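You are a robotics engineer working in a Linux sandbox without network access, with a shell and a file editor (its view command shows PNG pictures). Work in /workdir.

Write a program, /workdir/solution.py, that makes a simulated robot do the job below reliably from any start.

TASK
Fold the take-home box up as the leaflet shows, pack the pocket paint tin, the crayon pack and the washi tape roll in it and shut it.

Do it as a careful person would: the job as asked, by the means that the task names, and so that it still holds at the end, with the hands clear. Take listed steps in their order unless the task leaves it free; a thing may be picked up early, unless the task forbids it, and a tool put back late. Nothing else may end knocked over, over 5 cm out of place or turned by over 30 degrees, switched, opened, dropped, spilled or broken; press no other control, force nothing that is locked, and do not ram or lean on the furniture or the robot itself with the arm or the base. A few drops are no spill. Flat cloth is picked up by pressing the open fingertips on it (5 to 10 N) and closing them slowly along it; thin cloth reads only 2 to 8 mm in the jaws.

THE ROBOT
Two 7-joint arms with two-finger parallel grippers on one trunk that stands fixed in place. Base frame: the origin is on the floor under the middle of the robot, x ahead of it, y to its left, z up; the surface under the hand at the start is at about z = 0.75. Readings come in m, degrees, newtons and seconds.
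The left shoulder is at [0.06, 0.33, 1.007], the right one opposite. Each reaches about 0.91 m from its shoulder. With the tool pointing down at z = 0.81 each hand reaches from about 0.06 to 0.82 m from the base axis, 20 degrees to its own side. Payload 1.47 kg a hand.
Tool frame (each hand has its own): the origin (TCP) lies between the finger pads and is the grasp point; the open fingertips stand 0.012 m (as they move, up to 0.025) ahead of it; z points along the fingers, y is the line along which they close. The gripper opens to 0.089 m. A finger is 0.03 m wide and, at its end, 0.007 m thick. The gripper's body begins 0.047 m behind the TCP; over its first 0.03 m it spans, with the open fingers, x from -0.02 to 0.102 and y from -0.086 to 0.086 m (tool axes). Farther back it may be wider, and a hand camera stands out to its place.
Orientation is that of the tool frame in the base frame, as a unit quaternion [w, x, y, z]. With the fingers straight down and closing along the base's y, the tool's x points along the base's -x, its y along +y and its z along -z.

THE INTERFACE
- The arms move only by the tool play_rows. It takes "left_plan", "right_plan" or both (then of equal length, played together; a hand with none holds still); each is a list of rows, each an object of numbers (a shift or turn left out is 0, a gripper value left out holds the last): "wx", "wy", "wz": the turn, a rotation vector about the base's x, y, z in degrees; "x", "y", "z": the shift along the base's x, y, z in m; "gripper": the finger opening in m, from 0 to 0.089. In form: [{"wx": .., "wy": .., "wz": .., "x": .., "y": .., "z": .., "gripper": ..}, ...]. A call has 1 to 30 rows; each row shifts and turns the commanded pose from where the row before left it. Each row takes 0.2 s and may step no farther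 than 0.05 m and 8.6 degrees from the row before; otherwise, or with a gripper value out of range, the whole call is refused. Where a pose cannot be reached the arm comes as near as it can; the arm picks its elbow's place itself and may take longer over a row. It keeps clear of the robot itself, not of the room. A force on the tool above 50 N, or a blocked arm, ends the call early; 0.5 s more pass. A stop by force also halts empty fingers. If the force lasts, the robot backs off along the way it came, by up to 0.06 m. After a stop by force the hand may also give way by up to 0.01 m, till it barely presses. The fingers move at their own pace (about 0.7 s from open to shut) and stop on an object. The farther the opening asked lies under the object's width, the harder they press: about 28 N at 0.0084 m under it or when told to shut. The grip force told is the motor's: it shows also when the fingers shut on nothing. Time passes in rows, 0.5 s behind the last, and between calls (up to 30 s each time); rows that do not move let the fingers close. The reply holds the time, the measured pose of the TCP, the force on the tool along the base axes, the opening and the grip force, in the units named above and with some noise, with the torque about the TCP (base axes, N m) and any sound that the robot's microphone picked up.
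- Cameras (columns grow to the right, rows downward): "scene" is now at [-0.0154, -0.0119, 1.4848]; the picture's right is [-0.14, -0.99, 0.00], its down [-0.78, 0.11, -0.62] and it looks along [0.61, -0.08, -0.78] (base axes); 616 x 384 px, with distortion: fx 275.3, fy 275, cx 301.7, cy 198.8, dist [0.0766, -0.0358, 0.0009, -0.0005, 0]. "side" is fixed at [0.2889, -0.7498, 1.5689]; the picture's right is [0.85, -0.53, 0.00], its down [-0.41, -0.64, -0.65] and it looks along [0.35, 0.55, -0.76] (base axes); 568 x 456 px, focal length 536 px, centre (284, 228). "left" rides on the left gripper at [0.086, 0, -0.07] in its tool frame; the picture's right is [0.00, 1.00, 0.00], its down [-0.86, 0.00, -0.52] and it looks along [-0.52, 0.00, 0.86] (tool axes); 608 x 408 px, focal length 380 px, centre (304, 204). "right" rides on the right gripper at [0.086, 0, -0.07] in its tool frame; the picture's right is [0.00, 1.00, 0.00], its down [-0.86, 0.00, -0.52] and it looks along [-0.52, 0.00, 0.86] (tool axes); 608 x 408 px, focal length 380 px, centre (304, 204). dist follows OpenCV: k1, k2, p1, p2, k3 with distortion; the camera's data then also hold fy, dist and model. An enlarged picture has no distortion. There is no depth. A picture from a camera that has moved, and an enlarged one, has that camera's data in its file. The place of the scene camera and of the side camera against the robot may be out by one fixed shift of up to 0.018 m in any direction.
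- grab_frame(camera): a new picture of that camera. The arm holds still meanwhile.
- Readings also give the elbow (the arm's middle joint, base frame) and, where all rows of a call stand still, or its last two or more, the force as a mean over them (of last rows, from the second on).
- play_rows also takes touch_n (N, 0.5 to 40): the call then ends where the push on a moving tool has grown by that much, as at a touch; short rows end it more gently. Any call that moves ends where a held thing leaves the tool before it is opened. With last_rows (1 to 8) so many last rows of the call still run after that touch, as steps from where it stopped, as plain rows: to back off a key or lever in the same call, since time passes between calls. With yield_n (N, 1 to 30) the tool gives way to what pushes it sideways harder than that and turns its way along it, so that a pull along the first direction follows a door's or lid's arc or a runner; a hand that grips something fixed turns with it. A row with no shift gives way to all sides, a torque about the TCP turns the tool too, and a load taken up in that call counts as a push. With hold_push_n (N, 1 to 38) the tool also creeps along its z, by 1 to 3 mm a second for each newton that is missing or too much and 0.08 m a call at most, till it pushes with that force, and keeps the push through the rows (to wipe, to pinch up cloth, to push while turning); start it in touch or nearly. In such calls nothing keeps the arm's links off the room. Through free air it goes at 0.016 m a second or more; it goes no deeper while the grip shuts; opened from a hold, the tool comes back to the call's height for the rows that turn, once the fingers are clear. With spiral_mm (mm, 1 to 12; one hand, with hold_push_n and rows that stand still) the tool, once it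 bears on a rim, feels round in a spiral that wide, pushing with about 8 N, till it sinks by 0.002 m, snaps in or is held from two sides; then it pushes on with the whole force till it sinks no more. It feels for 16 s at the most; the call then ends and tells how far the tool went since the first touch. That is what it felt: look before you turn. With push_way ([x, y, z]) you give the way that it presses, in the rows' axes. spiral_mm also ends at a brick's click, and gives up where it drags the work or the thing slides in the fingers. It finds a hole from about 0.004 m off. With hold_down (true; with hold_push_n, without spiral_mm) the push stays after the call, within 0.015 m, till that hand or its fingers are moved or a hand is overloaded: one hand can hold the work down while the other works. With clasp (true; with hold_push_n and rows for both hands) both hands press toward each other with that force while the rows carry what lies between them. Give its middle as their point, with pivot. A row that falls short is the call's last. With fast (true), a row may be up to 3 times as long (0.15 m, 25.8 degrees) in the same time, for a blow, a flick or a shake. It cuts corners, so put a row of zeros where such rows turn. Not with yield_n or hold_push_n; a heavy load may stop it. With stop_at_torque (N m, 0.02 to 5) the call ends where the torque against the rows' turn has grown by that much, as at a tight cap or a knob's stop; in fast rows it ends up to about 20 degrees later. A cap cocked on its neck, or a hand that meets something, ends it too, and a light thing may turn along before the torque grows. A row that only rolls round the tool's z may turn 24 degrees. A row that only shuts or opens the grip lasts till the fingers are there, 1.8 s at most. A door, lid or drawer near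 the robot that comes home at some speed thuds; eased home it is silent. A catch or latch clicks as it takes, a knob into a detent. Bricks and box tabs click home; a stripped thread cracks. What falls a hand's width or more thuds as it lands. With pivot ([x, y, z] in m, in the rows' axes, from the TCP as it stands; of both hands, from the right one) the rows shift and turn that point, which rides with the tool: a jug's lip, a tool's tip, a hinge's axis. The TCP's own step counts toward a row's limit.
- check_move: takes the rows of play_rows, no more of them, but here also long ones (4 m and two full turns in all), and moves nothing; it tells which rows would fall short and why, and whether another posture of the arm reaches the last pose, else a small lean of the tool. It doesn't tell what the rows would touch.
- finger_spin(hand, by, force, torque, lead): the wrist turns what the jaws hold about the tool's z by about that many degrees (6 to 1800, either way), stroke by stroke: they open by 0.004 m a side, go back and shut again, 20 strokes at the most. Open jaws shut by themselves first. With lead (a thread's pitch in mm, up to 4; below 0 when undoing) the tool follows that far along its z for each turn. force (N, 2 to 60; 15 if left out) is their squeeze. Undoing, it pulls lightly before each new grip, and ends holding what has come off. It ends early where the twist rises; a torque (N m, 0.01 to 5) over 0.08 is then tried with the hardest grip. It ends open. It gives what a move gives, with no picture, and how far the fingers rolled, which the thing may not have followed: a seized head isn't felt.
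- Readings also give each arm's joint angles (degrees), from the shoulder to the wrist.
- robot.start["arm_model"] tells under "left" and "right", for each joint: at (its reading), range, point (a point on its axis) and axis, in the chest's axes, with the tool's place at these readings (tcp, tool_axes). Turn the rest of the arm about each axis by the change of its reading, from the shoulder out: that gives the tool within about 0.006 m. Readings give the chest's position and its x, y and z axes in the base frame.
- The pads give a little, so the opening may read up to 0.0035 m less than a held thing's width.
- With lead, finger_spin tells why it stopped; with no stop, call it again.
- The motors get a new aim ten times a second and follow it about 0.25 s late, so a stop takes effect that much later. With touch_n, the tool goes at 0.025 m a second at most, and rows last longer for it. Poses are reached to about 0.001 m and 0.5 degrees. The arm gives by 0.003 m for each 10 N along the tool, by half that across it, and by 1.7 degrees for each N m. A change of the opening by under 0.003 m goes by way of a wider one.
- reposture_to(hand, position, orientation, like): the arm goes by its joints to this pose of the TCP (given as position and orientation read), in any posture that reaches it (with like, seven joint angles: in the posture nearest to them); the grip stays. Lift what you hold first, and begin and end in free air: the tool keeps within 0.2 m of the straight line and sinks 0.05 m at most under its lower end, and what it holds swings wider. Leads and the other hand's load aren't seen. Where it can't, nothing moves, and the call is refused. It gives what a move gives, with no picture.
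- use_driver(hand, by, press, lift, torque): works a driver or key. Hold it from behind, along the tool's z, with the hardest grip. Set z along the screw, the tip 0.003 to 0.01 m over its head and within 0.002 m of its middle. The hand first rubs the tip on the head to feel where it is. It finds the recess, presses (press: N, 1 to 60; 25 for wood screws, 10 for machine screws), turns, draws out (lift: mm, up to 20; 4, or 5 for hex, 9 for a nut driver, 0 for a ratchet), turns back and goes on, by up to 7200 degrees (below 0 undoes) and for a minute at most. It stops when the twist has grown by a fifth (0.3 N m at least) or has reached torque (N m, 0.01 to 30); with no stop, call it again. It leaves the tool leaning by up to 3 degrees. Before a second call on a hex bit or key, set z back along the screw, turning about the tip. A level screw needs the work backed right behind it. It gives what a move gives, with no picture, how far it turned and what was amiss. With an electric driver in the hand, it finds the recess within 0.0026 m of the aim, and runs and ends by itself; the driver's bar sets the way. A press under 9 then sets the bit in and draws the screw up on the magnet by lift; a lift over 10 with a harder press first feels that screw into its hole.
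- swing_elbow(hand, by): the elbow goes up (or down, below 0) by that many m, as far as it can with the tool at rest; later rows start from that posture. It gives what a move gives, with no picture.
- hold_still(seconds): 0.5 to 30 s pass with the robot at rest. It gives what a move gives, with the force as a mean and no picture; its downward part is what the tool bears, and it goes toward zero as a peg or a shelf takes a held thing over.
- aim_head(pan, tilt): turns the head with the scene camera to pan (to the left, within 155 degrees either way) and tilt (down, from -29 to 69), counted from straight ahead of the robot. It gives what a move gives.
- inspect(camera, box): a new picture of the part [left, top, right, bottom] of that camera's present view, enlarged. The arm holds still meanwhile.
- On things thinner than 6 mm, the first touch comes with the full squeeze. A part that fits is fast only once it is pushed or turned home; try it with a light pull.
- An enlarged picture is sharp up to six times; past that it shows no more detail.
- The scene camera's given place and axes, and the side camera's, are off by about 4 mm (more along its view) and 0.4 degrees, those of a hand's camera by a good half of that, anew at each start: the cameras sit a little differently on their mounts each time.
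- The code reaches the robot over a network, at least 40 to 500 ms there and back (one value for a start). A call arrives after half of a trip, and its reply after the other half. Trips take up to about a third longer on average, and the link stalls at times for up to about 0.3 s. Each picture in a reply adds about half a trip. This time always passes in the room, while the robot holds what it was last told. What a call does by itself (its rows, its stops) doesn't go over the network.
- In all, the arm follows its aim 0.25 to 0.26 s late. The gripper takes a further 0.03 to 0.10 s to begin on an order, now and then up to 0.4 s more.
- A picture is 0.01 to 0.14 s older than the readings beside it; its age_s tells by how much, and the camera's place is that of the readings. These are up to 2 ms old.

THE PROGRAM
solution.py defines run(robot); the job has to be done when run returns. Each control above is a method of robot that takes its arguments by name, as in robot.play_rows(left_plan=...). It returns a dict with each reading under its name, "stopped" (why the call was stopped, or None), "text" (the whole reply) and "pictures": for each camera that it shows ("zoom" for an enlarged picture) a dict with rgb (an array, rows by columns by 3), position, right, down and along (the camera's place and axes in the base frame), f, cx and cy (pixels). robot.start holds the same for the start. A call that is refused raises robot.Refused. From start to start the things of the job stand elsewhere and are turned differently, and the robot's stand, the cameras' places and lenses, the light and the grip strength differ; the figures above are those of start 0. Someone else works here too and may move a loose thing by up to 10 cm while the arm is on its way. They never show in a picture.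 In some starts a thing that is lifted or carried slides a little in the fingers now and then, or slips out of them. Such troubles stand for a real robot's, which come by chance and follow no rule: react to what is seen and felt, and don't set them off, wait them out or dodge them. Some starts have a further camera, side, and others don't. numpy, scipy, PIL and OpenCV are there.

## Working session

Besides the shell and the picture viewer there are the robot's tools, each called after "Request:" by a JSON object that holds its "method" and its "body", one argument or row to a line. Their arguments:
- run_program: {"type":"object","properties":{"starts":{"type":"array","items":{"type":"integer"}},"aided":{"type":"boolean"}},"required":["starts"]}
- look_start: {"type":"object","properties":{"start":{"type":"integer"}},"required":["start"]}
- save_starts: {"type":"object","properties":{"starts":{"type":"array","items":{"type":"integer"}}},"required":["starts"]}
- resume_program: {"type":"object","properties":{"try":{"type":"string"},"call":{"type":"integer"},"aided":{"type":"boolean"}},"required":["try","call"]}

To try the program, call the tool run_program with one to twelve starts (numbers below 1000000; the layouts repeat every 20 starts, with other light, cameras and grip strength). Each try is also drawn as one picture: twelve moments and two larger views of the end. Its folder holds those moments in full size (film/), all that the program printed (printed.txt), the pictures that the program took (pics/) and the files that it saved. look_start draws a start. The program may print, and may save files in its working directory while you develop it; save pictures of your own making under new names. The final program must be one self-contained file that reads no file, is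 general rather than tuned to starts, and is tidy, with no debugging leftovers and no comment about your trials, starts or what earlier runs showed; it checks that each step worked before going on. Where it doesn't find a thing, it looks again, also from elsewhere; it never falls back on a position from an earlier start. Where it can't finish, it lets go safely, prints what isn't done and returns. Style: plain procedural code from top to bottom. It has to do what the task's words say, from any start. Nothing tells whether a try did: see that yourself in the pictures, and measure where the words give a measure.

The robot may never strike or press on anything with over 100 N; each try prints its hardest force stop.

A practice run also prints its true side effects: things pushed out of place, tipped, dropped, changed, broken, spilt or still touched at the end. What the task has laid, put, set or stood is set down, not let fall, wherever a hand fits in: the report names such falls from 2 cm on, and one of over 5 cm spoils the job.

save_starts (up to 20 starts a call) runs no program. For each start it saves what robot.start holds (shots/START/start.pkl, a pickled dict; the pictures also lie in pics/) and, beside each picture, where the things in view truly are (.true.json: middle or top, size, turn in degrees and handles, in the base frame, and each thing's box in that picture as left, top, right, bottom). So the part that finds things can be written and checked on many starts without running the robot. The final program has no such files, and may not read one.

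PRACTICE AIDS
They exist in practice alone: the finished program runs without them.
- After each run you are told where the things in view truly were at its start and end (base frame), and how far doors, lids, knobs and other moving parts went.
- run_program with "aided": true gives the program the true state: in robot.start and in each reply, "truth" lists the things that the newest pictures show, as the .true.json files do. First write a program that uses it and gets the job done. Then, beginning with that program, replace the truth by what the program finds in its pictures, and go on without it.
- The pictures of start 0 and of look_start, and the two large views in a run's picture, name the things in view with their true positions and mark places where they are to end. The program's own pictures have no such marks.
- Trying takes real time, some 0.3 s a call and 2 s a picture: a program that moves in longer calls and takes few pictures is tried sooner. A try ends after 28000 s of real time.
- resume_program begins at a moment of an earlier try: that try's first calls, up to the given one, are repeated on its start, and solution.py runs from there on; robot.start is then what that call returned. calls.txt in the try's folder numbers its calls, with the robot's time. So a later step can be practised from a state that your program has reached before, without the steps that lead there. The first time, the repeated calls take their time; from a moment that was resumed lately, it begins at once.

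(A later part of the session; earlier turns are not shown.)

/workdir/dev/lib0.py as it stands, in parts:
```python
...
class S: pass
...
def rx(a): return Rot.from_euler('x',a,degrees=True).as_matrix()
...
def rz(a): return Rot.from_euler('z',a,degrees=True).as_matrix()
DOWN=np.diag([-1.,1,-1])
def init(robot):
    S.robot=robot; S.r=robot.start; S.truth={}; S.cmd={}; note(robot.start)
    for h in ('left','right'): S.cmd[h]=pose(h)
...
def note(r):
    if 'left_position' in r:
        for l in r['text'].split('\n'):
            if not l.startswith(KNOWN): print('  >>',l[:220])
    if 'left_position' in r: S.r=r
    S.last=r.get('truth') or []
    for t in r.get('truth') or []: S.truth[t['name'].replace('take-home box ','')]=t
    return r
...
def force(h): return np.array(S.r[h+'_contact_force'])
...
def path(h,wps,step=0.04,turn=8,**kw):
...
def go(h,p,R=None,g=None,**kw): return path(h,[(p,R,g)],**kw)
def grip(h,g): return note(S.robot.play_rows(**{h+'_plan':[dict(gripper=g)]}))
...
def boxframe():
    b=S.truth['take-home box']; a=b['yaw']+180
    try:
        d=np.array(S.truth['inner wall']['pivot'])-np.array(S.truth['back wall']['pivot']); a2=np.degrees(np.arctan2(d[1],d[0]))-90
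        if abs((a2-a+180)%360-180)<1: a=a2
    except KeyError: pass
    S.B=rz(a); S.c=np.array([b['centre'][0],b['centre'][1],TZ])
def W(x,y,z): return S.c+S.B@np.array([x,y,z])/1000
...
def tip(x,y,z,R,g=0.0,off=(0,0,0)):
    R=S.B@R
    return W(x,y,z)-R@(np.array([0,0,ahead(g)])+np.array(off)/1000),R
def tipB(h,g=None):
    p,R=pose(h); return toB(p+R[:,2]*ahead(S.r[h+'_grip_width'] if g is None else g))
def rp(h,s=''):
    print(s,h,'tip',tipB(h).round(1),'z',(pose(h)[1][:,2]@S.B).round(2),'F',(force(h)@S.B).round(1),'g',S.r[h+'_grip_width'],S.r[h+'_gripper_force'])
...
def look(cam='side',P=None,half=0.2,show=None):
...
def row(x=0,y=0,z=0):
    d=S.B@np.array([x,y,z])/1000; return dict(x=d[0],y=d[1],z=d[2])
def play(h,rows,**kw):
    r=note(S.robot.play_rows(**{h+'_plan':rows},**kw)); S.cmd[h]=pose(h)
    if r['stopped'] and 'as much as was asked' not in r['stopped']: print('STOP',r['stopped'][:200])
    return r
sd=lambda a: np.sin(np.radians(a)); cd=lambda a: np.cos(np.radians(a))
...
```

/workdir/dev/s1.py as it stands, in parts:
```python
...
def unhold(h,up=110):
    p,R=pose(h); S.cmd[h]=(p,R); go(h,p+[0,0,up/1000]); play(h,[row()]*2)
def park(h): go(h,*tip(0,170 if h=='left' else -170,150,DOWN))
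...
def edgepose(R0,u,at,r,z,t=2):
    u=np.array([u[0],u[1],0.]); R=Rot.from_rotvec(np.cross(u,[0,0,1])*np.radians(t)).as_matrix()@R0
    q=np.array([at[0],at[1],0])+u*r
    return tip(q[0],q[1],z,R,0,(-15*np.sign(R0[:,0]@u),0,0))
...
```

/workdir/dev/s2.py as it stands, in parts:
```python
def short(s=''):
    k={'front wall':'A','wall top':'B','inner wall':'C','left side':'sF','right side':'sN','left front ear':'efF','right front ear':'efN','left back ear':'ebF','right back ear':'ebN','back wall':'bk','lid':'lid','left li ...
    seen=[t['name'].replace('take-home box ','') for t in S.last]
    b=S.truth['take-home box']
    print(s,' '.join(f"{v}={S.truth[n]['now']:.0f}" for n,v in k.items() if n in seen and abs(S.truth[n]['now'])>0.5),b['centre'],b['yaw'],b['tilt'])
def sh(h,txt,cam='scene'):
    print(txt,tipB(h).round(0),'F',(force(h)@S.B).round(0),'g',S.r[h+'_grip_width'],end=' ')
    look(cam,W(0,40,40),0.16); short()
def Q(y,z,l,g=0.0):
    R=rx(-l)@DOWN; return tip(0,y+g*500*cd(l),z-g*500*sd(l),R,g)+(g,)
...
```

```bash
cd /workdir; tail -20 runs/035_start17/calls.txt | tr '\n' ';'
```

```text
127 216.5 s play_rows;128 216.8 s inspect;129 218.5 s play_rows;130 218.8 s inspect;131 220.2 s play_rows;132 220.5 s inspect;133 221.9 s play_rows;134 222.2 s inspect;135 224.0 s play_rows;136 224.3 s inspect;137 225.8 s play_rows;138 226.1 s inspect;139 227.3 s play_rows;140 228.3 s play_rows;141 228.6 s inspect;142 230.2 s play_rows;143 231.2 s play_rows;144 231.5 s inspect;145 233.6 s play_rows;146 233.9 s inspect;
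```

```bash
cd /workdir; cat > dev/t.py <<'EOF'
def run(robot):
    init(robot); note(robot.grab_frame(camera='scene')); boxframe()
    h='left'
    path(h,[Q(50,28,5,0.040),Q(48,16,0,0.041)],step=0.004); sh(h,'a')
    path(h,[Q(53,7,0,0.036)],step=0.003); sh(h,'b')
    for g in (0.028,0.020,0.012,0.004,0.0):
        y=88-g*1000 if g>0.005 else 83-g*500
        path(h,[Q(y,5.5,0,g)],step=0.003); grip(h,g); sh(h,'pinch %.3f %.0f'%(g,S.r['left_gripper_force']))
    path(h,[Q(72,8,0,0.022)],step=0.005); sh(h,'opened')
EOF
cat dev/lib0.py dev/s1.py dev/s2.py dev/t.py > solution.py
```

```text
(no output)
```

Request:
{"method": "resume_program", "body": {
  "try": "035_start17",
  "call": 136,
  "aided": true
}}

```text
start 17: the program ran to its end; ended at 252 s after 23 calls; force stops 0; side effects: kit box is still touched; picture: runs/036_start17/film.png
truly, at the start (base frame, m): take-home box middle [0.426, -0.091, 0.751], turned -176.0 degrees; pocket paint tin middle [0.6, 0.184, 0.759], turned 176.0 degrees; take-home box inside top [0.426, -0.093, 0.753], turned -176.0 degrees; crayon pack middle [0.458, 0.234, 0.759], turned 96.0 degrees; washi tape roll middle [0.328, 0.152, 0.759], turned -96.0 degrees; take-home box left side middle [0.534, -0.083, 0.751], turned to -0.0 degrees (shut 90.0, open 0.0); take-home box back wall middle [0.434, -0.204, 0.751], turned to -0.0 degrees (shut 90.0, open 0.0); take-home box front wall middle [0.418, 0.022, 0.751], turned to -0.0 degrees (shut 90.0, open 0.0); take-home box right side middle [0.318, -0.098, 0.751], turned to -0.0 degrees (shut 90.0, open 0.0); take-home box left back ear middle [0.542, -0.196, 0.751], turned to 0.0 degrees (shut 90.0, open 0.0); take-home box left front ear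 middle [0.526, 0.029, 0.751], turned to -0.0 degrees (shut 90.0, open 0.0); take-home box wall top middle [0.416, 0.052, 0.751], turned to -0.0 degrees (shut 90.0, open 0.0); take-home box right back ear middle [0.326, -0.211, 0.751], turned to 0.0 degrees (shut 90.0, open 0.0); take-home box inner wall middle [0.414, 0.081, 0.751], turned to -0.0 degrees (shut 90.0, open 0.0); take-home box right front ear middle [0.311, 0.014, 0.751], turned to -0.0 degrees (shut 90.0, open 0.0); box leaflet middle [0.721, -0.187, 0.883], turned -88.0 degrees
truly, at the end (base frame, m): take-home box middle [0.439, -0.083, 0.751], turned -169.0 degrees; pocket paint tin middle [0.6, 0.184, 0.759], turned 176.0 degrees; take-home box inside top [0.439, -0.084, 0.753], turned -169.0 degrees; crayon pack middle [0.458, 0.234, 0.759], turned 96.0 degrees; washi tape roll middle [0.328, 0.152, 0.759], turned -96.0 degrees; take-home box inner wall middle [0.423, -0.005, 0.78], turned to 99.5 degrees (shut 90.0, open 0.0); take-home box front wall middle [0.422, 0.002, 0.778], turned to 89.6 degrees (shut 90.0, open 0.0); take-home box wall top middle [0.422, -0.001, 0.805], turned to 79.6 degrees (shut 90.0, open 0.0); take-home box right front ear middle [0.371, -0.011, 0.778], turned to 89.6 degrees (shut 90.0, open 0.0); take-home box left front ear middle [0.474, 0.009, 0.778], turned to 89.6 degrees (shut 90.0, open 0.0); take-home box left back ear middle [0.508, -0.159, 0.778], turned to 80.0 degrees (shut 90.0, open 0.0); take-home box right back ear middle [0.405, -0.179, 0.778], turned to 80.5 degrees (shut 90.0, open 0.0); take-home box back wall middle [0.461, -0.194, 0.752], turned to 0.3 degrees (shut 90.0, open 0.0); take-home box left side middle [0.519, -0.067, 0.778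], turned to 89.9 degrees (shut 90.0, open 0.0); take-home box right side middle [0.359, -0.099, 0.778], turned to 89.8 degrees (shut 90.0, open 0.0); take-home box lid middle [0.483, -0.3, 0.752], turned to -0.3 degrees (shut 90.0, open 0.0)
truly, parts that move: take-home box left side turns from 90 (shut) to 0 (open) degrees: -0 at the start, -0 to 91.2 on the way, 89.9 at the end; take-home box back wall turns from 90 (shut) to 0 (open) degrees: -0 at the start, -0 to 0.3 on the way, 0.3 at the end; take-home box front wall turns from 90 (shut) to 0 (open) degrees: -0 at the start, -0 to 91.8 on the way, 89.6 at the end; take-home box right side turns from 90 (shut) to 0 (open) degrees: -0 at the start, -0 to 91 on the way, 89.8 at the end; take-home box left back ear turns from 90 (shut) to 0 (open) degrees: 0 at the start, 0 to 80.1 on the way, 80 at the end; take-home box left front ear turns from 90 (shut) to 0 (open) degrees: -0 at the start, -0 to 106.8 on the way, 89.6 at the end; take-home box wall top turns from 90 (shut) to 0 (open) degrees: -0 at the start, -0 to 101.1 on the way, 79.6 at the end; take-home box right back ear turns from 90 (shut) to 0 (open) degrees: 0 at the start, 0 to 80.6 on the way, 80.5 at the end
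a [-0. 69. 15.] F [ 1. -1.  3.] g 0.0414  A=90 B=98 C=44 sF=91 sN=91 efF=90 efN=90 ebF=80 ebN=81 [0.439, -0.084, 0.751] -169.0 0
b [ 0. 73.  8.] F [-2. -2.  3.] g 0.0364  A=90 B=98 C=54 sF=91 sN=91 efF=90 efN=90 ebF=80 ebN=81 [0.439, -0.084, 0.751] -169.0 0
pinch 0.028 2 [-0. 74.  6.] F [-1. -4.  1.] g 0.0282  A=90 B=98 C=60 sF=91 sN=91 efF=90 efN=90 ebF=80 ebN=81 [0.439, -0.084, 0.751] -169.0 0
pinch 0.020 10 [ 0. 77.  6.] F [-0. -5.  1.] g 0.0247  A=89 B=89 C=74 sF=90 sN=90 efF=90 efN=90 ebF=80 ebN=80 [0.439, -0.083, 0.751] -169.0 0
pinch 0.012 14 [ 0. 80.  7.] F [ 0. -6.  4.] g 0.0183  A=89 B=76 C=94 sF=90 sN=90 efF=90 efN=90 ebF=80 ebN=80 [0.439, -0.083, 0.751] -169.0 0
pinch 0.004 10 [ 0. 85.  6.] F [-0. -1.  6.] g 0.0091  A=90 B=74 C=106 sF=90 sN=90 efF=90 efN=90 ebF=80 ebN=80 [0.439, -0.083, 0.751] -169.0 0
pinch 0.000 11 [ 0. 85.  5.] F [-1.  1.  7.] g 0.0091  A=90 B=79 C=102 sF=90 sN=90 efF=90 efN=90 ebF=80 ebN=80 [0.439, -0.083, 0.751] -169.0 0
opened [-0. 84.  7.] F [-0.  0.  0.] g 0.0216  A=90 B=80 C=100 sF=90 sN=90 efF=90 efN=90 ebF=80 ebN=80 [0.439, -0.083, 0.751] -169.0 0
```

```bash
cd /workdir; grep -n ">>" runs/036_start17/printed.txt | head; cat > dev/s3.py <<'EOF'
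def txt():
    print([l[:160] for l in S.r['text'].split('\n') if not l.startswith(('left','right','chest','head','t:'))], {k:v for k,v in S.r.items() if 'sound' in k})
def sl(h,t):
    print(t,tipB(h).round(0),'F',(force(h)@S.B).round(0),'g',S.r[h+'_grip_width'],end=' ')
    look('scene',W(0,-110,90),0.22); short()
def seat():
    h='left'
    path(h,[Q(72,80,0,0.022)]); path(h,[Q(83,80,0,0.0),Q(83,64,0,0.0)])
    go(h,*Q(83,50,0)[:2],touch_n=4)
    for N in (20,30,38):
        play(h,[row()]*4,hold_push_n=N,push_way=[0,0,-1]); txt(); sh(h,N)
    unhold(h,70); sh(h,'seated')
def hold2(h,x,y,N=26,lean=20,g=0.056):
    R=rx(-lean)@rz(90)@DOWN
    path(h,[tip(x,y,110,R,g)+(g,),tip(x,y,16,R,g)]); go(h,*tip(x,y,-3,R,g),touch_n=3)
    play(h,[row()]*3,hold_push_n=N,push_way=[0,0,-1],hold_down=True)
def back():
    h='right'
    R0=rz(-90)@DOWN; u=np.array([0,-1.]); at=(0,-86.6); L=260.4
    def E(r,z): return edgepose(R0,u,at,r,z)
    def P(a): r=L-5-3*a/30; return E(r*cd(a),r*sd(a)+0.3)
    path(h,[E(L+9,90)+(0.0,),E(L+9,10)]); play(h,[row()]*2); path(h,[E(L+9,0.3),P(0)],step=0.004); rp(h)
    path(h,[P(a) for a in (1,2,4,6)],step=0.003)
    path(h,[P(a) for a in (10,15,20,25,30)],step=0.008); sl(h,'30')
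    path(h,[E(L+15,110)],step=0.02); sl(h,'released')
    def T(a,r,l): return tip(0,-86.6-r*cd(a),r*sd(a),rx(l)@DOWN)
    path(h,[T(10,290,40),T(2,280,40),T(2,240,40)],step=0.02)
    path(h,[T(a,232,40) for a in range(10,81,10)],step=0.02); sl(h,'80')
    path(h,[T(90,225,35),T(104,220,30)],step=0.015); sl(h,'104')
    path(h,[T(80,232,35),T(60,235,40),T(40,260,40),T(40,320,40)],step=0.03); sl(h,'released')
def wingpose(s,lam,S_,x,N,psi,tau,g,lead=0):
    es=np.array([0,-cd(lam),sd(lam)]); eN=np.array([0,sd(lam),cd(lam)]); eX=np.array([s,0,0.])
    p=cd(psi)*eX+sd(psi)*eN
    z=-(cd(tau)*es+sd(tau)*p); xx=-sd(tau)*es+cd(tau)*p; R=np.stack([xx,np.cross(z,xx),z],1)
    q=np.array([0,-86.6,1.5])+S_*es+(77+x)*eX+N*eN
    return tip(*q,R,g,(-lead,0,0))+(g,)
def wing(s,lam):
    h='right'
    def Fk(w,tau,g,S_=161,d=25,lam=lam): return wingpose(s,lam,S_,d*cd(w),d*sd(w),w,tau,g)
    path(h,[Fk(0,10,0.06,S_=290,d=45),Fk(0,10,0.06)]); sl(h,'around')
    path(h,[Fk(0,10,0.005)]); grip(h,0.005)
    path(h,[Fk(w,t,0.005)[:2] for w,t in ((15,14),(30,20),(45,26),(60,32),(75,38),(90,42),(105,45),(118,45),(130,45))],step=0.01,turn=5); sl(h,'forked')
    path(h,[Fk(w,t,0.005)[:2] for w,t in ((110,45),(90,45),(75,40))],turn=6)
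    path(h,[Fk(75,40,0.03)]); path(h,[Fk(75,40,0.03,S_=260,d=100)]); sl(h,'free')
    def Pn(x,N,psi,g,lam,S_=160): return wingpose(s,lam,S_,x-g*500*sd(psi),N+g*500*cd(psi),psi,30,g,15)
    path(h,[Pn(60,-30,-10,0.038,lam,260),Pn(30,-35,-30,0.038,lam),Pn(-4,-25,-30,0.038,lam)])
    l2=lam+20
    path(h,[Pn(-4,-2,-30,0.038,lam),Pn(-4,-2,-30,0.038,lam+10),Pn(-4,-2,-30,0.038,l2)],step=0.015); sl(h,'wedge')
    path(h,[Pn(-12,-2,-5,0.033,l2),Pn(-30,-2,0,0.030,l2)],step=0.005,turn=4); sl(h,'swept')
    path(h,[Pn(-30,-2,0,0.012,l2)],step=0.003); grip(h,0.012); sl(h,'pinched')
    path(h,[Pn(-30,-2,0,0.04,l2)]); path(h,[Pn(0,-2,0,0.04,l2),Pn(10,-2,0,0.04,lam)],step=0.015); path(h,[Pn(70,-2,0,0.04,lam,260)]); sl(h,'rest')
EOF
cat > dev/t.py <<'EOF'
def run(robot):
    init(robot); note(robot.grab_frame(camera='scene')); boxframe()
    unhold('right'); park('right')
    seat(); boxframe()
    hold2('left',0,0)
    back(); boxframe()
    wing(-1,S.truth['back wall']['now']+S.truth['lid']['now']*0.7)
EOF
cat dev/lib0.py dev/s1.py dev/s2.py dev/s3.py dev/t.py > solution.py; tail -2 runs/036_start17/calls.txt
```

```text
158 251.0 s play_rows
159 251.3 s inspect
```

Request:
{"method": "resume_program", "body": {
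  "try": "036_start17",
  "call": 159,
  "aided": true
}}

```text
start 17: the program ran to its end; ended at 348 s after 58 calls; force stops 0; side effects: kit box is still touched; picture: runs/037_start17/film.png
truly, at the start (base frame, m): take-home box middle [0.426, -0.091, 0.751], turned -176.0 degrees; pocket paint tin middle [0.6, 0.184, 0.759], turned 176.0 degrees; take-home box inside top [0.426, -0.093, 0.753], turned -176.0 degrees; crayon pack middle [0.458, 0.234, 0.759], turned 96.0 degrees; washi tape roll middle [0.328, 0.152, 0.759], turned -96.0 degrees; take-home box left side middle [0.534, -0.083, 0.751], turned to -0.0 degrees (shut 90.0, open 0.0); take-home box back wall middle [0.434, -0.204, 0.751], turned to -0.0 degrees (shut 90.0, open 0.0); take-home box front wall middle [0.418, 0.022, 0.751], turned to -0.0 degrees (shut 90.0, open 0.0); take-home box right side middle [0.318, -0.098, 0.751], turned to -0.0 degrees (shut 90.0, open 0.0); take-home box left back ear middle [0.542, -0.196, 0.751], turned to 0.0 degrees (shut 90.0, open 0.0); take-home box left front ear middle [0.526, 0.029, 0.751], turned to -0.0 degrees (shut 90.0, open 0.0); take-home box wall top middle [0.416, 0.052, 0.751], turned to -0.0 degrees (shut 90.0, open 0.0); take-home box right back ear middle [0.326, -0.211, 0.751], turned to 0.0 degrees (shut 90.0, open 0.0); take-home box inner wall middle [0.414, 0.081, 0.751], turned to -0.0 degrees (shut 90.0, open 0.0); take-home box right front ear middle [0.311, 0.014, 0.751], turned to -0.0 degrees (shut 90.0, open 0.0); box leaflet middle [0.721, -0.187, 0.883], turned -88.0 degrees
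truly, at the end (base frame, m): take-home box middle [0.441, -0.085, 0.751], turned -168.0 degrees; pocket paint tin middle [0.6, 0.184, 0.759], turned 176.0 degrees; take-home box inside top [0.441, -0.087, 0.753], turned -168.0 degrees; crayon pack middle [0.458, 0.234, 0.759], turned 96.0 degrees; washi tape roll middle [0.328, 0.152, 0.759], turned -96.0 degrees; take-home box inner wall middle [0.425, -0.007, 0.778], turned to 85.6 degrees (shut 90.0, open 0.0); take-home box right side middle [0.361, -0.102, 0.778], turned to 89.7 degrees (shut 90.0, open 0.0); take-home box front wall middle [0.423, 0.0, 0.778], turned to 89.5 degrees (shut 90.0, open 0.0); take-home box wall top middle [0.424, -0.004, 0.804], turned to 93.6 degrees (shut 90.0, open 0.0); take-home box left side middle [0.521, -0.069, 0.778], turned to 89.6 degrees (shut 90.0, open 0.0); take-home box right front ear middle [0.373, -0.014, 0.778], turned to 89.6 degrees (shut 90.0, open 0.0); take-home box right back ear middle [0.407, -0.182, 0.778], turned to 80.5 degrees (shut 90.0, open 0.0); take-home box left back ear middle [0.51, -0.161, 0.778], turned to 80.1 degrees (shut 90.0, open 0.0); take-home box back wall middle [0.463, -0.196, 0.751], turned to 0.1 degrees (shut 90.0, open 0.0); take-home box lid middle [0.484, -0.297, 0.78], turned to 20.1 degrees (shut 90.0, open 0.0); take-home box right lid wing middle [0.389, -0.32, 0.781], turned to 0.0 degrees (shut 90.0, open 0.0)
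truly, parts that move: take-home box left side turns from 90 (shut) to 0 (open) degrees: -0 at the start, -0 to 91.2 on the way, 89.6 at the end; take-home box back wall turns from 90 (shut) to 0 (open) degrees: -0 at the start, -0 to 1.3 on the way, 0.1 at the end; take-home box front wall turns from 90 (shut) to 0 (open) degrees: -0 at the start, -0 to 90.6 on the way, 89.5 at the end; take-home box right side turns from 90 (shut) to 0 (open) degrees: -0 at the start, -0 to 91 on the way, 89.7 at the end; take-home box left back ear turns from 90 (shut) to 0 (open) degrees: 0 at the start, 0 to 80.1 on the way, 80.1 at the end; take-home box left front ear turns from 90 (shut) to 0 (open) degrees: -0 at the start, -0 to -0 on the way, -0 at the end; take-home box wall top turns from 90 (shut) to 0 (open) degrees: -0 at the start, -0 to 98.4 on the way, 93.6 at the end; take-home box right back ear turns from 90 (shut) to 0 (open) degrees: 0 at the start, 0 to 80.6 on the way, 80.5 at the end
ebF=80 ebN=80 [0.439, -0.083, 0.751] -169.0 0
[] {}
30 [ 1. 83. 55.] F [-5.  9. 30.] g 0.0  A=91 B=92 C=88 sF=90 sN=90 efN=90 ebF=80 ebN=80 [0.439, -0.083, 0.751] -169.0 0
[] {}
38 [ 1. 82. 55.] F [-6. 13. 37.] g 0.0  A=91 B=94 C=86 sF=90 sN=90 efN=91 ebF=80 ebN=80 [0.439, -0.084, 0.751] -169.0 0
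seated [  1.  84. 108.] F [1. 0. 0.] g 0.0  A=90 B=94 C=85 sF=90 sN=90 efN=90 ebF=80 ebN=80 [0.439, -0.084, 0.751] -169.0 0
 right tip [  -0.2 -363.     2.7] z [-0.   -0.05 -1.  ] F [  0.5 -12.6   0.4] g 0.0 15.6
30 [   1. -321.  128.] F [-1. -4.  1.] g 0.0  A=90 B=94 C=85 sF=90 sN=90 efN=90 ebF=80 ebN=80 bk=1 lid=34 fl=7 [0.44, -0.084, 0.751] -168.0 0
released [  -1. -375.  108.] F [ 0.  0. -0.] g 0.0  A=90 B=94 C=86 sF=90 sN=90 efN=90 ebF=80 ebN=80 lid=7 fl=1 [0.44, -0.085, 0.751] -168.0 0
80 [  -0. -123.  227.] F [-0. -1.  0.] g 0.0  A=90 B=94 C=86 sF=90 sN=90 efN=90 ebF=80 ebN=80 lid=20 [0.44, -0.085, 0.751] -168.0 0
104 [  1. -29. 213.] F [-1. -1.  0.] g 0.0  A=90 B=94 C=86 sF=90 sN=90 efN=90 ebF=80 ebN=80 lid=20 [0.44, -0.085, 0.751] -168.0 0
released [   0. -331.  205.] F [-0.  0.  0.] g 0.0  A=90 B=94 C=86 sF=90 sN=90 efN=90 ebF=80 ebN=80 lid=20 fl=1 [0.44, -0.085, 0.751] -168.0 0
  >> right hand out of reach, approached as far as the arm can: row 5 (row 5: joint 2, 7 at its end (1 is at the shoulder); short by 0.017 m and 3.0 degrees)
around [-111. -362.   84.] F [-0. -0. -0.] g 0.0602  A=90 B=94 C=86 sF=90 sN=90 efN=90 ebF=80 ebN=80 fl=1 [0.44, -0.085, 0.751] -168.0 0
forked [ -71. -358.  105.] F [1. 0. 0.] g 0.0044  A=90 B=94 C=86 sF=90 sN=90 efN=90 ebF=80 ebN=80 fl=1 [0.44, -0.085, 0.751] -168.0 0
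free [-113. -429.  203.] F [ 0. -0.  0.] g 0.0303  A=90 B=94 C=86 sF=90 sN=90 efN=90 ebF=80 ebN=80 lid=20 fl=1 [0.44, -0.085, 0.751] -168.0 0
  >> right hand out of reach, approached as far as the arm can: row 10 (row 10: joint 2, 7 at its end (1 is at the shoulder); short by 0.007 m and 4.0 degrees)
wedge [-156. -424.  177.] F [-1.  1.  0.] g 0.0386  A=90 B=94 C=86 sF=90 sN=90 efN=90 ebF=80 ebN=80 lid=20 fl=1 [0.441, -0.085, 0.751] -168.0 0
swept [-124. -422.  181.] F [-0.  0. -0.] g 0.0305  A=90 B=94 C=86 sF=90 sN=90 efN=90 ebF=80 ebN=80 lid=20 fl=1 [0.441, -0.085, 0.751] -168.0 0
pinched [-127. -428.  175.] F [1. 0. 0.] g 0.0125  A=90 B=94 C=86 sF=90 sN=90 efN=90 ebF=80 ebN=80 lid=20 fl=1 [0.441, -0.085, 0.751] -168.0 0
rest [-225. -540.  166.] F [-0.  0.  0.] g 0.0403  A=90 B=94 C=86 sF=90 sN=90 efN=90 ebF=80 ebN=80 lid=20 [0.441, -0.085, 0.751] -168.0 0
```

```bash
cd /workdir; cat $(ls -d runs/* | tail -1)/printed.txt | cut -c1-330
```

```text
  >> heard: click, click
[] {}
20 [ 1. 83. 56.] F [-4.  8. 22.] g 0.0  A=91 B=88 C=91 sF=90 sN=90 efN=90 ebF=80 ebN=80 [0.439, -0.083, 0.751] -169.0 0
[] {}
30 [ 1. 83. 55.] F [-5.  9. 30.] g 0.0  A=91 B=92 C=88 sF=90 sN=90 efN=90 ebF=80 ebN=80 [0.439, -0.083, 0.751] -169.0 0
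[] {}
38 [ 1. 82. 55.] F [-6. 13. 37.] g 0.0  A=91 B=94 C=86 sF=90 sN=90 efN=91 ebF=80 ebN=80 [0.439, -0.084, 0.751] -169.0 0
seated [  1.  84. 108.] F [1. 0. 0.] g 0.0  A=90 B=94 C=85 sF=90 sN=90 efN=90 ebF=80 ebN=80 [0.439, -0.084, 0.751] -169.0 0
 right tip [  -0.2 -363.     2.7] z [-0.   -0.05 -1.  ] F [  0.5 -12.6   0.4] g 0.0 15.6
30 [   1. -321.  128.] F [-1. -4.  1.] g 0.0  A=90 B=94 C=85 sF=90 sN=90 efN=90 ebF=80 ebN=80 bk=1 lid=34 fl=7 [0.44, -0.084, 0.751] -168.0 0
released [  -1. -375.  108.] F [ 0.  0. -0.] g 0.0  A=90 B=94 C=86 sF=90 sN=90 efN=90 ebF=80 ebN=80 lid=7 fl=1 [0.44, -0.085, 0.751] -168.0 0
80 [  -0. -123.  227.] F [-0. -1.  0.] g 0.0  A=90 B=94 C=86 sF=90 sN=90 efN=90 ebF=80 ebN=80 lid=20 [0.44, -0.085, 0.751] -168.0 0
104 [  1. -29. 213.] F [-1. -1.  0.] g 0.0  A=90 B=94 C=86 sF=90 sN=90 efN=90 ebF=80 ebN=80 lid=20 [0.44, -0.085, 0.751] -168.0 0
released [   0. -331.  205.] F [-0.  0.  0.] g 0.0  A=90 B=94 C=86 sF=90 sN=90 efN=90 ebF=80 ebN=80 lid=20 fl=1 [0.44, -0.085, 0.751] -168.0 0
  >> right hand out of reach, approached as far as the arm can: row 5 (row 5: joint 2, 7 at its end (1 is at the shoulder); short by 0.017 m and 3.0 degrees)
around [-111. -362.   84.] F [-0. -0. -0.] g 0.0602  A=90 B=94 C=86 sF=90 sN=90 efN=90 ebF=80 ebN=80 fl=1 [0.44, -0.085, 0.751] -168.0 0
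forked [ -71. -358.  105.] F [1. 0. 0.] g 0.0044  A=90 B=94 C=86 sF=90 sN=90 efN=90 ebF=80 ebN=80 fl=1 [0.44, -0.085, 0.751] -168.0 0
free [-113. -429.  203.] F [ 0. -0.  0.] g 0.0303  A=90 B=94 C=86 sF=90 sN=90 efN=90 ebF=80 ebN=80 lid=20 fl=1 [0.44, -0.085, 0.751] -168.0 0
  >> right hand out of reach, approached as far as the arm can: row 10 (row 10: joint 2, 7 at its end (1 is at the shoulder); short by 0.007 m and 4.0 degrees)
wedge [-156. -424.  177.] F [-1.  1.  0.] g 0.0386  A=90 B=94 C=86 sF=90 sN=90 efN=90 ebF=80 ebN=80 lid=20 fl=1 [0.441, -0.085, 0.751] -168.0 0
swept [-124. -422.  181.] F [-0.  0. -0.] g 0.0305  A=90 B=94 C=86 sF=90 sN=90 efN=90 ebF=80 ebN=80 lid=20 fl=1 [0.441, -0.085, 0.751] -168.0 0
pinched [-127. -428.  175.] F [1. 0. 0.] g 0.0125  A=90 B=94 C=86 sF=90 sN=90 efN=90 ebF=80 ebN=80 lid=20 fl=1 [0.441, -0.085, 0.751] -168.0 0
rest [-225. -540.  166.] F [-0.  0.  0.] g 0.0403  A=90 B=94 C=86 sF=90 sN=90 efN=90 ebF=80 ebN=80 lid=20 [0.441, -0.085, 0.751] -168.0 0
```

```bash
cd /workdir; ls; ls dev; ls runs | tail -5; cat dev/lib0.py
```

```text
dev
pics
runs
shots
solution.py
start0
e1.py
e2.py
e3.py
e4.py
e5.py
e6.py
e7.py
e8.py
fitc.py
lib0.py
mont.py
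rect.py
s1.py
s2.py
s3.py
t.py
top.py
033_start17
034_start17
035_start17
036_start17
037_start17
import numpy as np, time, json, pickle
from scipy.spatial.transform import Rotation as Rot
from PIL import Image
np.set_printoptions(precision=4, suppress=True, linewidth=200)
class S: pass
def q2R(q): return Rot.from_quat([q[1],q[2],q[3],q[0]]).as_matrix()
def R2q(R):
    q=Rot.from_matrix(R).as_quat(); return [float(q[3]),float(q[0]),float(q[1]),float(q[2])]
def rx(a): return Rot.from_euler('x',a,degrees=True).as_matrix()
def ry(a): return Rot.from_euler('y',a,degrees=True).as_matrix()
def rz(a): return Rot.from_euler('z',a,degrees=True).as_matrix()
DOWN=np.diag([-1.,1,-1])
def init(robot):
    S.robot=robot; S.r=robot.start; S.truth={}; S.cmd={}; note(robot.start)
    for h in ('left','right'): S.cmd[h]=pose(h)
KNOWN=('t:','left_','right_','chest','head pan','left joints allow','right joints allow','taken','enlarged','stopped in','stops so far','1.','2.','3.','4.','5.','6.')
def note(r):
    if 'left_position' in r:
        for l in r['text'].split('\n'):
            if not l.startswith(KNOWN): print('  >>',l[:220])
    if 'left_position' in r: S.r=r
    S.last=r.get('truth') or []
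    for t in r.get('truth') or []: S.truth[t['name'].replace('take-home box ','')]=t
    return r
def pose(h): return np.array(S.r[h+'_position']), q2R(S.r[h+'_orientation'])
def force(h): return np.array(S.r[h+'_contact_force'])
def rows_to(p0,R0,p1,R1,step=0.04,turn=8,n=None):
    w=Rot.from_matrix(R1@R0.T).as_rotvec(degrees=True); d=p1-p0
    n=n or max(1,int(np.ceil(max(np.linalg.norm(d)/step,np.linalg.norm(w)/turn))))
    return [dict(x=d[0]/n,y=d[1]/n,z=d[2]/n,wx=w[0]/n,wy=w[1]/n,wz=w[2]/n) for _ in range(n)]
def path(h,wps,step=0.04,turn=8,**kw):
    p,R=S.cmd[h]; rows=[]
    for w in wps:
        p1=np.array(w[0],float); R1=R if len(w)<2 or w[1] is None else w[1]
        rs=rows_to(p,R,p1,R1,step,turn)
        if len(w)>2 and w[2] is not None: rs[0]['gripper']=w[2]
        rows+=rs; p,R=p1,R1
    for i in range(0,len(rows),30):
        r=note(S.robot.play_rows(**{h+'_plan':rows[i:i+30]},**kw))
        if r['stopped']:
            ('as much as was asked' in r['stopped']) or print('STOP',h,r['stopped'][:200]); S.cmd={k:pose(k) for k in S.cmd}; return r
    S.cmd[h]=(p,R)
    if not kw: logc(h)
    if 'hold_push_n' in kw or 'yield_n' in kw: S.cmd[h]=pose(h)
    return r
def go(h,p,R=None,g=None,**kw): return path(h,[(p,R,g)],**kw)
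def grip(h,g): return note(S.robot.play_rows(**{h+'_plan':[dict(gripper=g)]}))
def rep(h,s=''):
    p,R=pose(h); print(s,h,'t',S.r['t'],'p',p,'err',(p-S.cmd[h][0])*1000,'F',force(h),'g',S.r[h+'_grip_width'])
TZ=0.75
def boxframe():
    b=S.truth['take-home box']; a=b['yaw']+180
    try:
        d=np.array(S.truth['inner wall']['pivot'])-np.array(S.truth['back wall']['pivot']); a2=np.degrees(np.arctan2(d[1],d[0]))-90
        if abs((a2-a+180)%360-180)<1: a=a2
    except KeyError: pass
    S.B=rz(a); S.c=np.array([b['centre'][0],b['centre'][1],TZ])
def W(x,y,z): return S.c+S.B@np.array([x,y,z])/1000
def toB(p): return (np.array(p)-S.c)@S.B*1000
def ahead(g):
    y=0.035465-(0.0889-g)/2
    return 0.012+np.sqrt(0.055**2-y*y)-0.04204
def tip(x,y,z,R,g=0.0,off=(0,0,0)):
    R=S.B@R
    return W(x,y,z)-R@(np.array([0,0,ahead(g)])+np.array(off)/1000),R
def tipB(h,g=None):
    p,R=pose(h); return toB(p+R[:,2]*ahead(S.r[h+'_grip_width'] if g is None else g))
def rp(h,s=''):
    print(s,h,'tip',tipB(h).round(1),'z',(pose(h)[1][:,2]@S.B).round(2),'F',(force(h)@S.B).round(1),'g',S.r[h+'_grip_width'],S.r[h+'_gripper_force'])
CAMS={}
def look(cam='side',P=None,half=0.2,show=None):
    if P is None: P=W(0,-20,20)
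    d=CAMS.get(cam) or (S.robot.start.get('pictures') or {}).get(cam) if cam in ('side','scene') else None
    if d is None: d=CAMS[cam]=note(S.robot.grab_frame(camera=cam))['pictures'][cam]
    v=np.array(P)-d['position']
    z=v@d['along']; u=d['cx']+d['f']*(v@d['right'])/z; w=d['cy']+d['f']*(v@d['down'])/z; s=half*d['f']/z
    H,Wd=d['rgb'].shape[:2]; k=Wd/H
    r=note(S.robot.inspect(camera=cam,box=[max(0,int(u-s*k)),max(0,int(w-s)),min(Wd,int(u+s*k)),min(H,int(w+s))]))
    return r
def angles(s=''):
    print(s,{n:t['now'] for n,t in S.truth.items() if 'now' in t and abs(t['now'])>0.5},S.truth['take-home box']['centre'],S.truth['take-home box']['yaw'],S.truth['take-home box']['tilt'])
def vB(*v): return [float(x) for x in S.B@np.array(v,float)]
def row(x=0,y=0,z=0):
    d=S.B@np.array([x,y,z])/1000; return dict(x=d[0],y=d[1],z=d[2])
def play(h,rows,**kw):
    r=note(S.robot.play_rows(**{h+'_plan':rows},**kw)); S.cmd[h]=pose(h)
    if r['stopped'] and 'as much as was asked' not in r['stopped']: print('STOP',r['stopped'][:200])
    return r
sd=lambda a: np.sin(np.radians(a)); cd=lambda a: np.cos(np.radians(a))

def camto(h,pos,target,roll=0):
    a=np.array(target)-np.array(pos); a/=np.linalg.norm(a)
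    r=np.cross(a,[0,0,1.]); r/=np.linalg.norm(r); d=np.cross(a,r)
    C=np.stack([r,d,a],1)@rz(roll)
    T=np.array([[0,1,0],[-0.8554,0,-0.518],[-0.518,0,0.8554]]).T
    R=C@np.linalg.inv(T); R=Rot.from_matrix(R).as_matrix()
    return np.array(pos)-R@np.array([0.086,0,-0.07]),R
def path2(wps,step=0.04,turn=8,**kw):
    cur={h:S.cmd[h] for h in S.cmd}; rows={h:[] for h in S.cmd}
    for w in wps:
        n=max(len(rows_to(*cur[h],w[h][0],w[h][1],step,turn)) for h in w)
        for h in cur:
            t=w.get(h,cur[h]); rs=rows_to(*cur[h],t[0],t[1],n=n)
            if len(t)>2: rs[0]['gripper']=t[2]
            rows[h]+=rs; cur[h]=t[:2]
    for i in range(0,len(rows['left']),30):
        r=note(S.robot.play_rows(left_plan=rows['left'][i:i+30],right_plan=rows['right'][i:i+30],**kw))
        if r['stopped']:
            ('as much as was asked' in r['stopped']) or print('STOP',r['stopped'][:200]); S.cmd={h:pose(h) for h in cur}; return r
    S.cmd=cur
    if not kw: logc('left'); logc('right')
    return r
def go2(l,r,**kw): return path2([{'left':l,'right':r}],**kw)

def logc(h):
    with open('comp.jsonl','a') as f:
        f.write(json.dumps(dict(h=h,q=list(S.r[h+'_joint angles']),cp=S.cmd[h][0].tolist(),cR=S.cmd[h][1].tolist(),p=pose(h)[0].tolist(),R=pose(h)[1].tolist(),F=force(h).tolist(),T=list(S.r[h+'_wrist_torque'])))+'\n')

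def spin(h,a):
    n=int(np.ceil(abs(a)/22)); p,R=S.cmd[h]
    note(S.robot.play_rows(**{h+'_plan':[dict(zip(('wx','wy','wz'),-R[:,2]*a/n))]*n})); S.cmd[h]=(p,R@rz(-a))
KJ=np.array([550,780,1200,2000,260,220,70.])
def comp(h):
    m=S.robot.start['arm_model'][h]; q=S.r[h+'_joint angles']; Pn=np.array(m['point']); A=np.array(m['axis']); t=np.array(m['tcp'])+0.024*np.array(m['tool_axes'])[2]
    for j in range(7):
        R=Rot.from_rotvec(A[j]*np.radians(q[j]-m['at'][j])).as_matrix()
        t=Pn[j]+R@(t-Pn[j]); Pn[j+1:]=Pn[j]+(Pn[j+1:]-Pn[j])@R.T; A[j+1:]=A[j+1:]@R.T
    J=np.cross(A,t-Pn).T
    return S.B.T@(J/KJ@J.T)@S.B*1000
```

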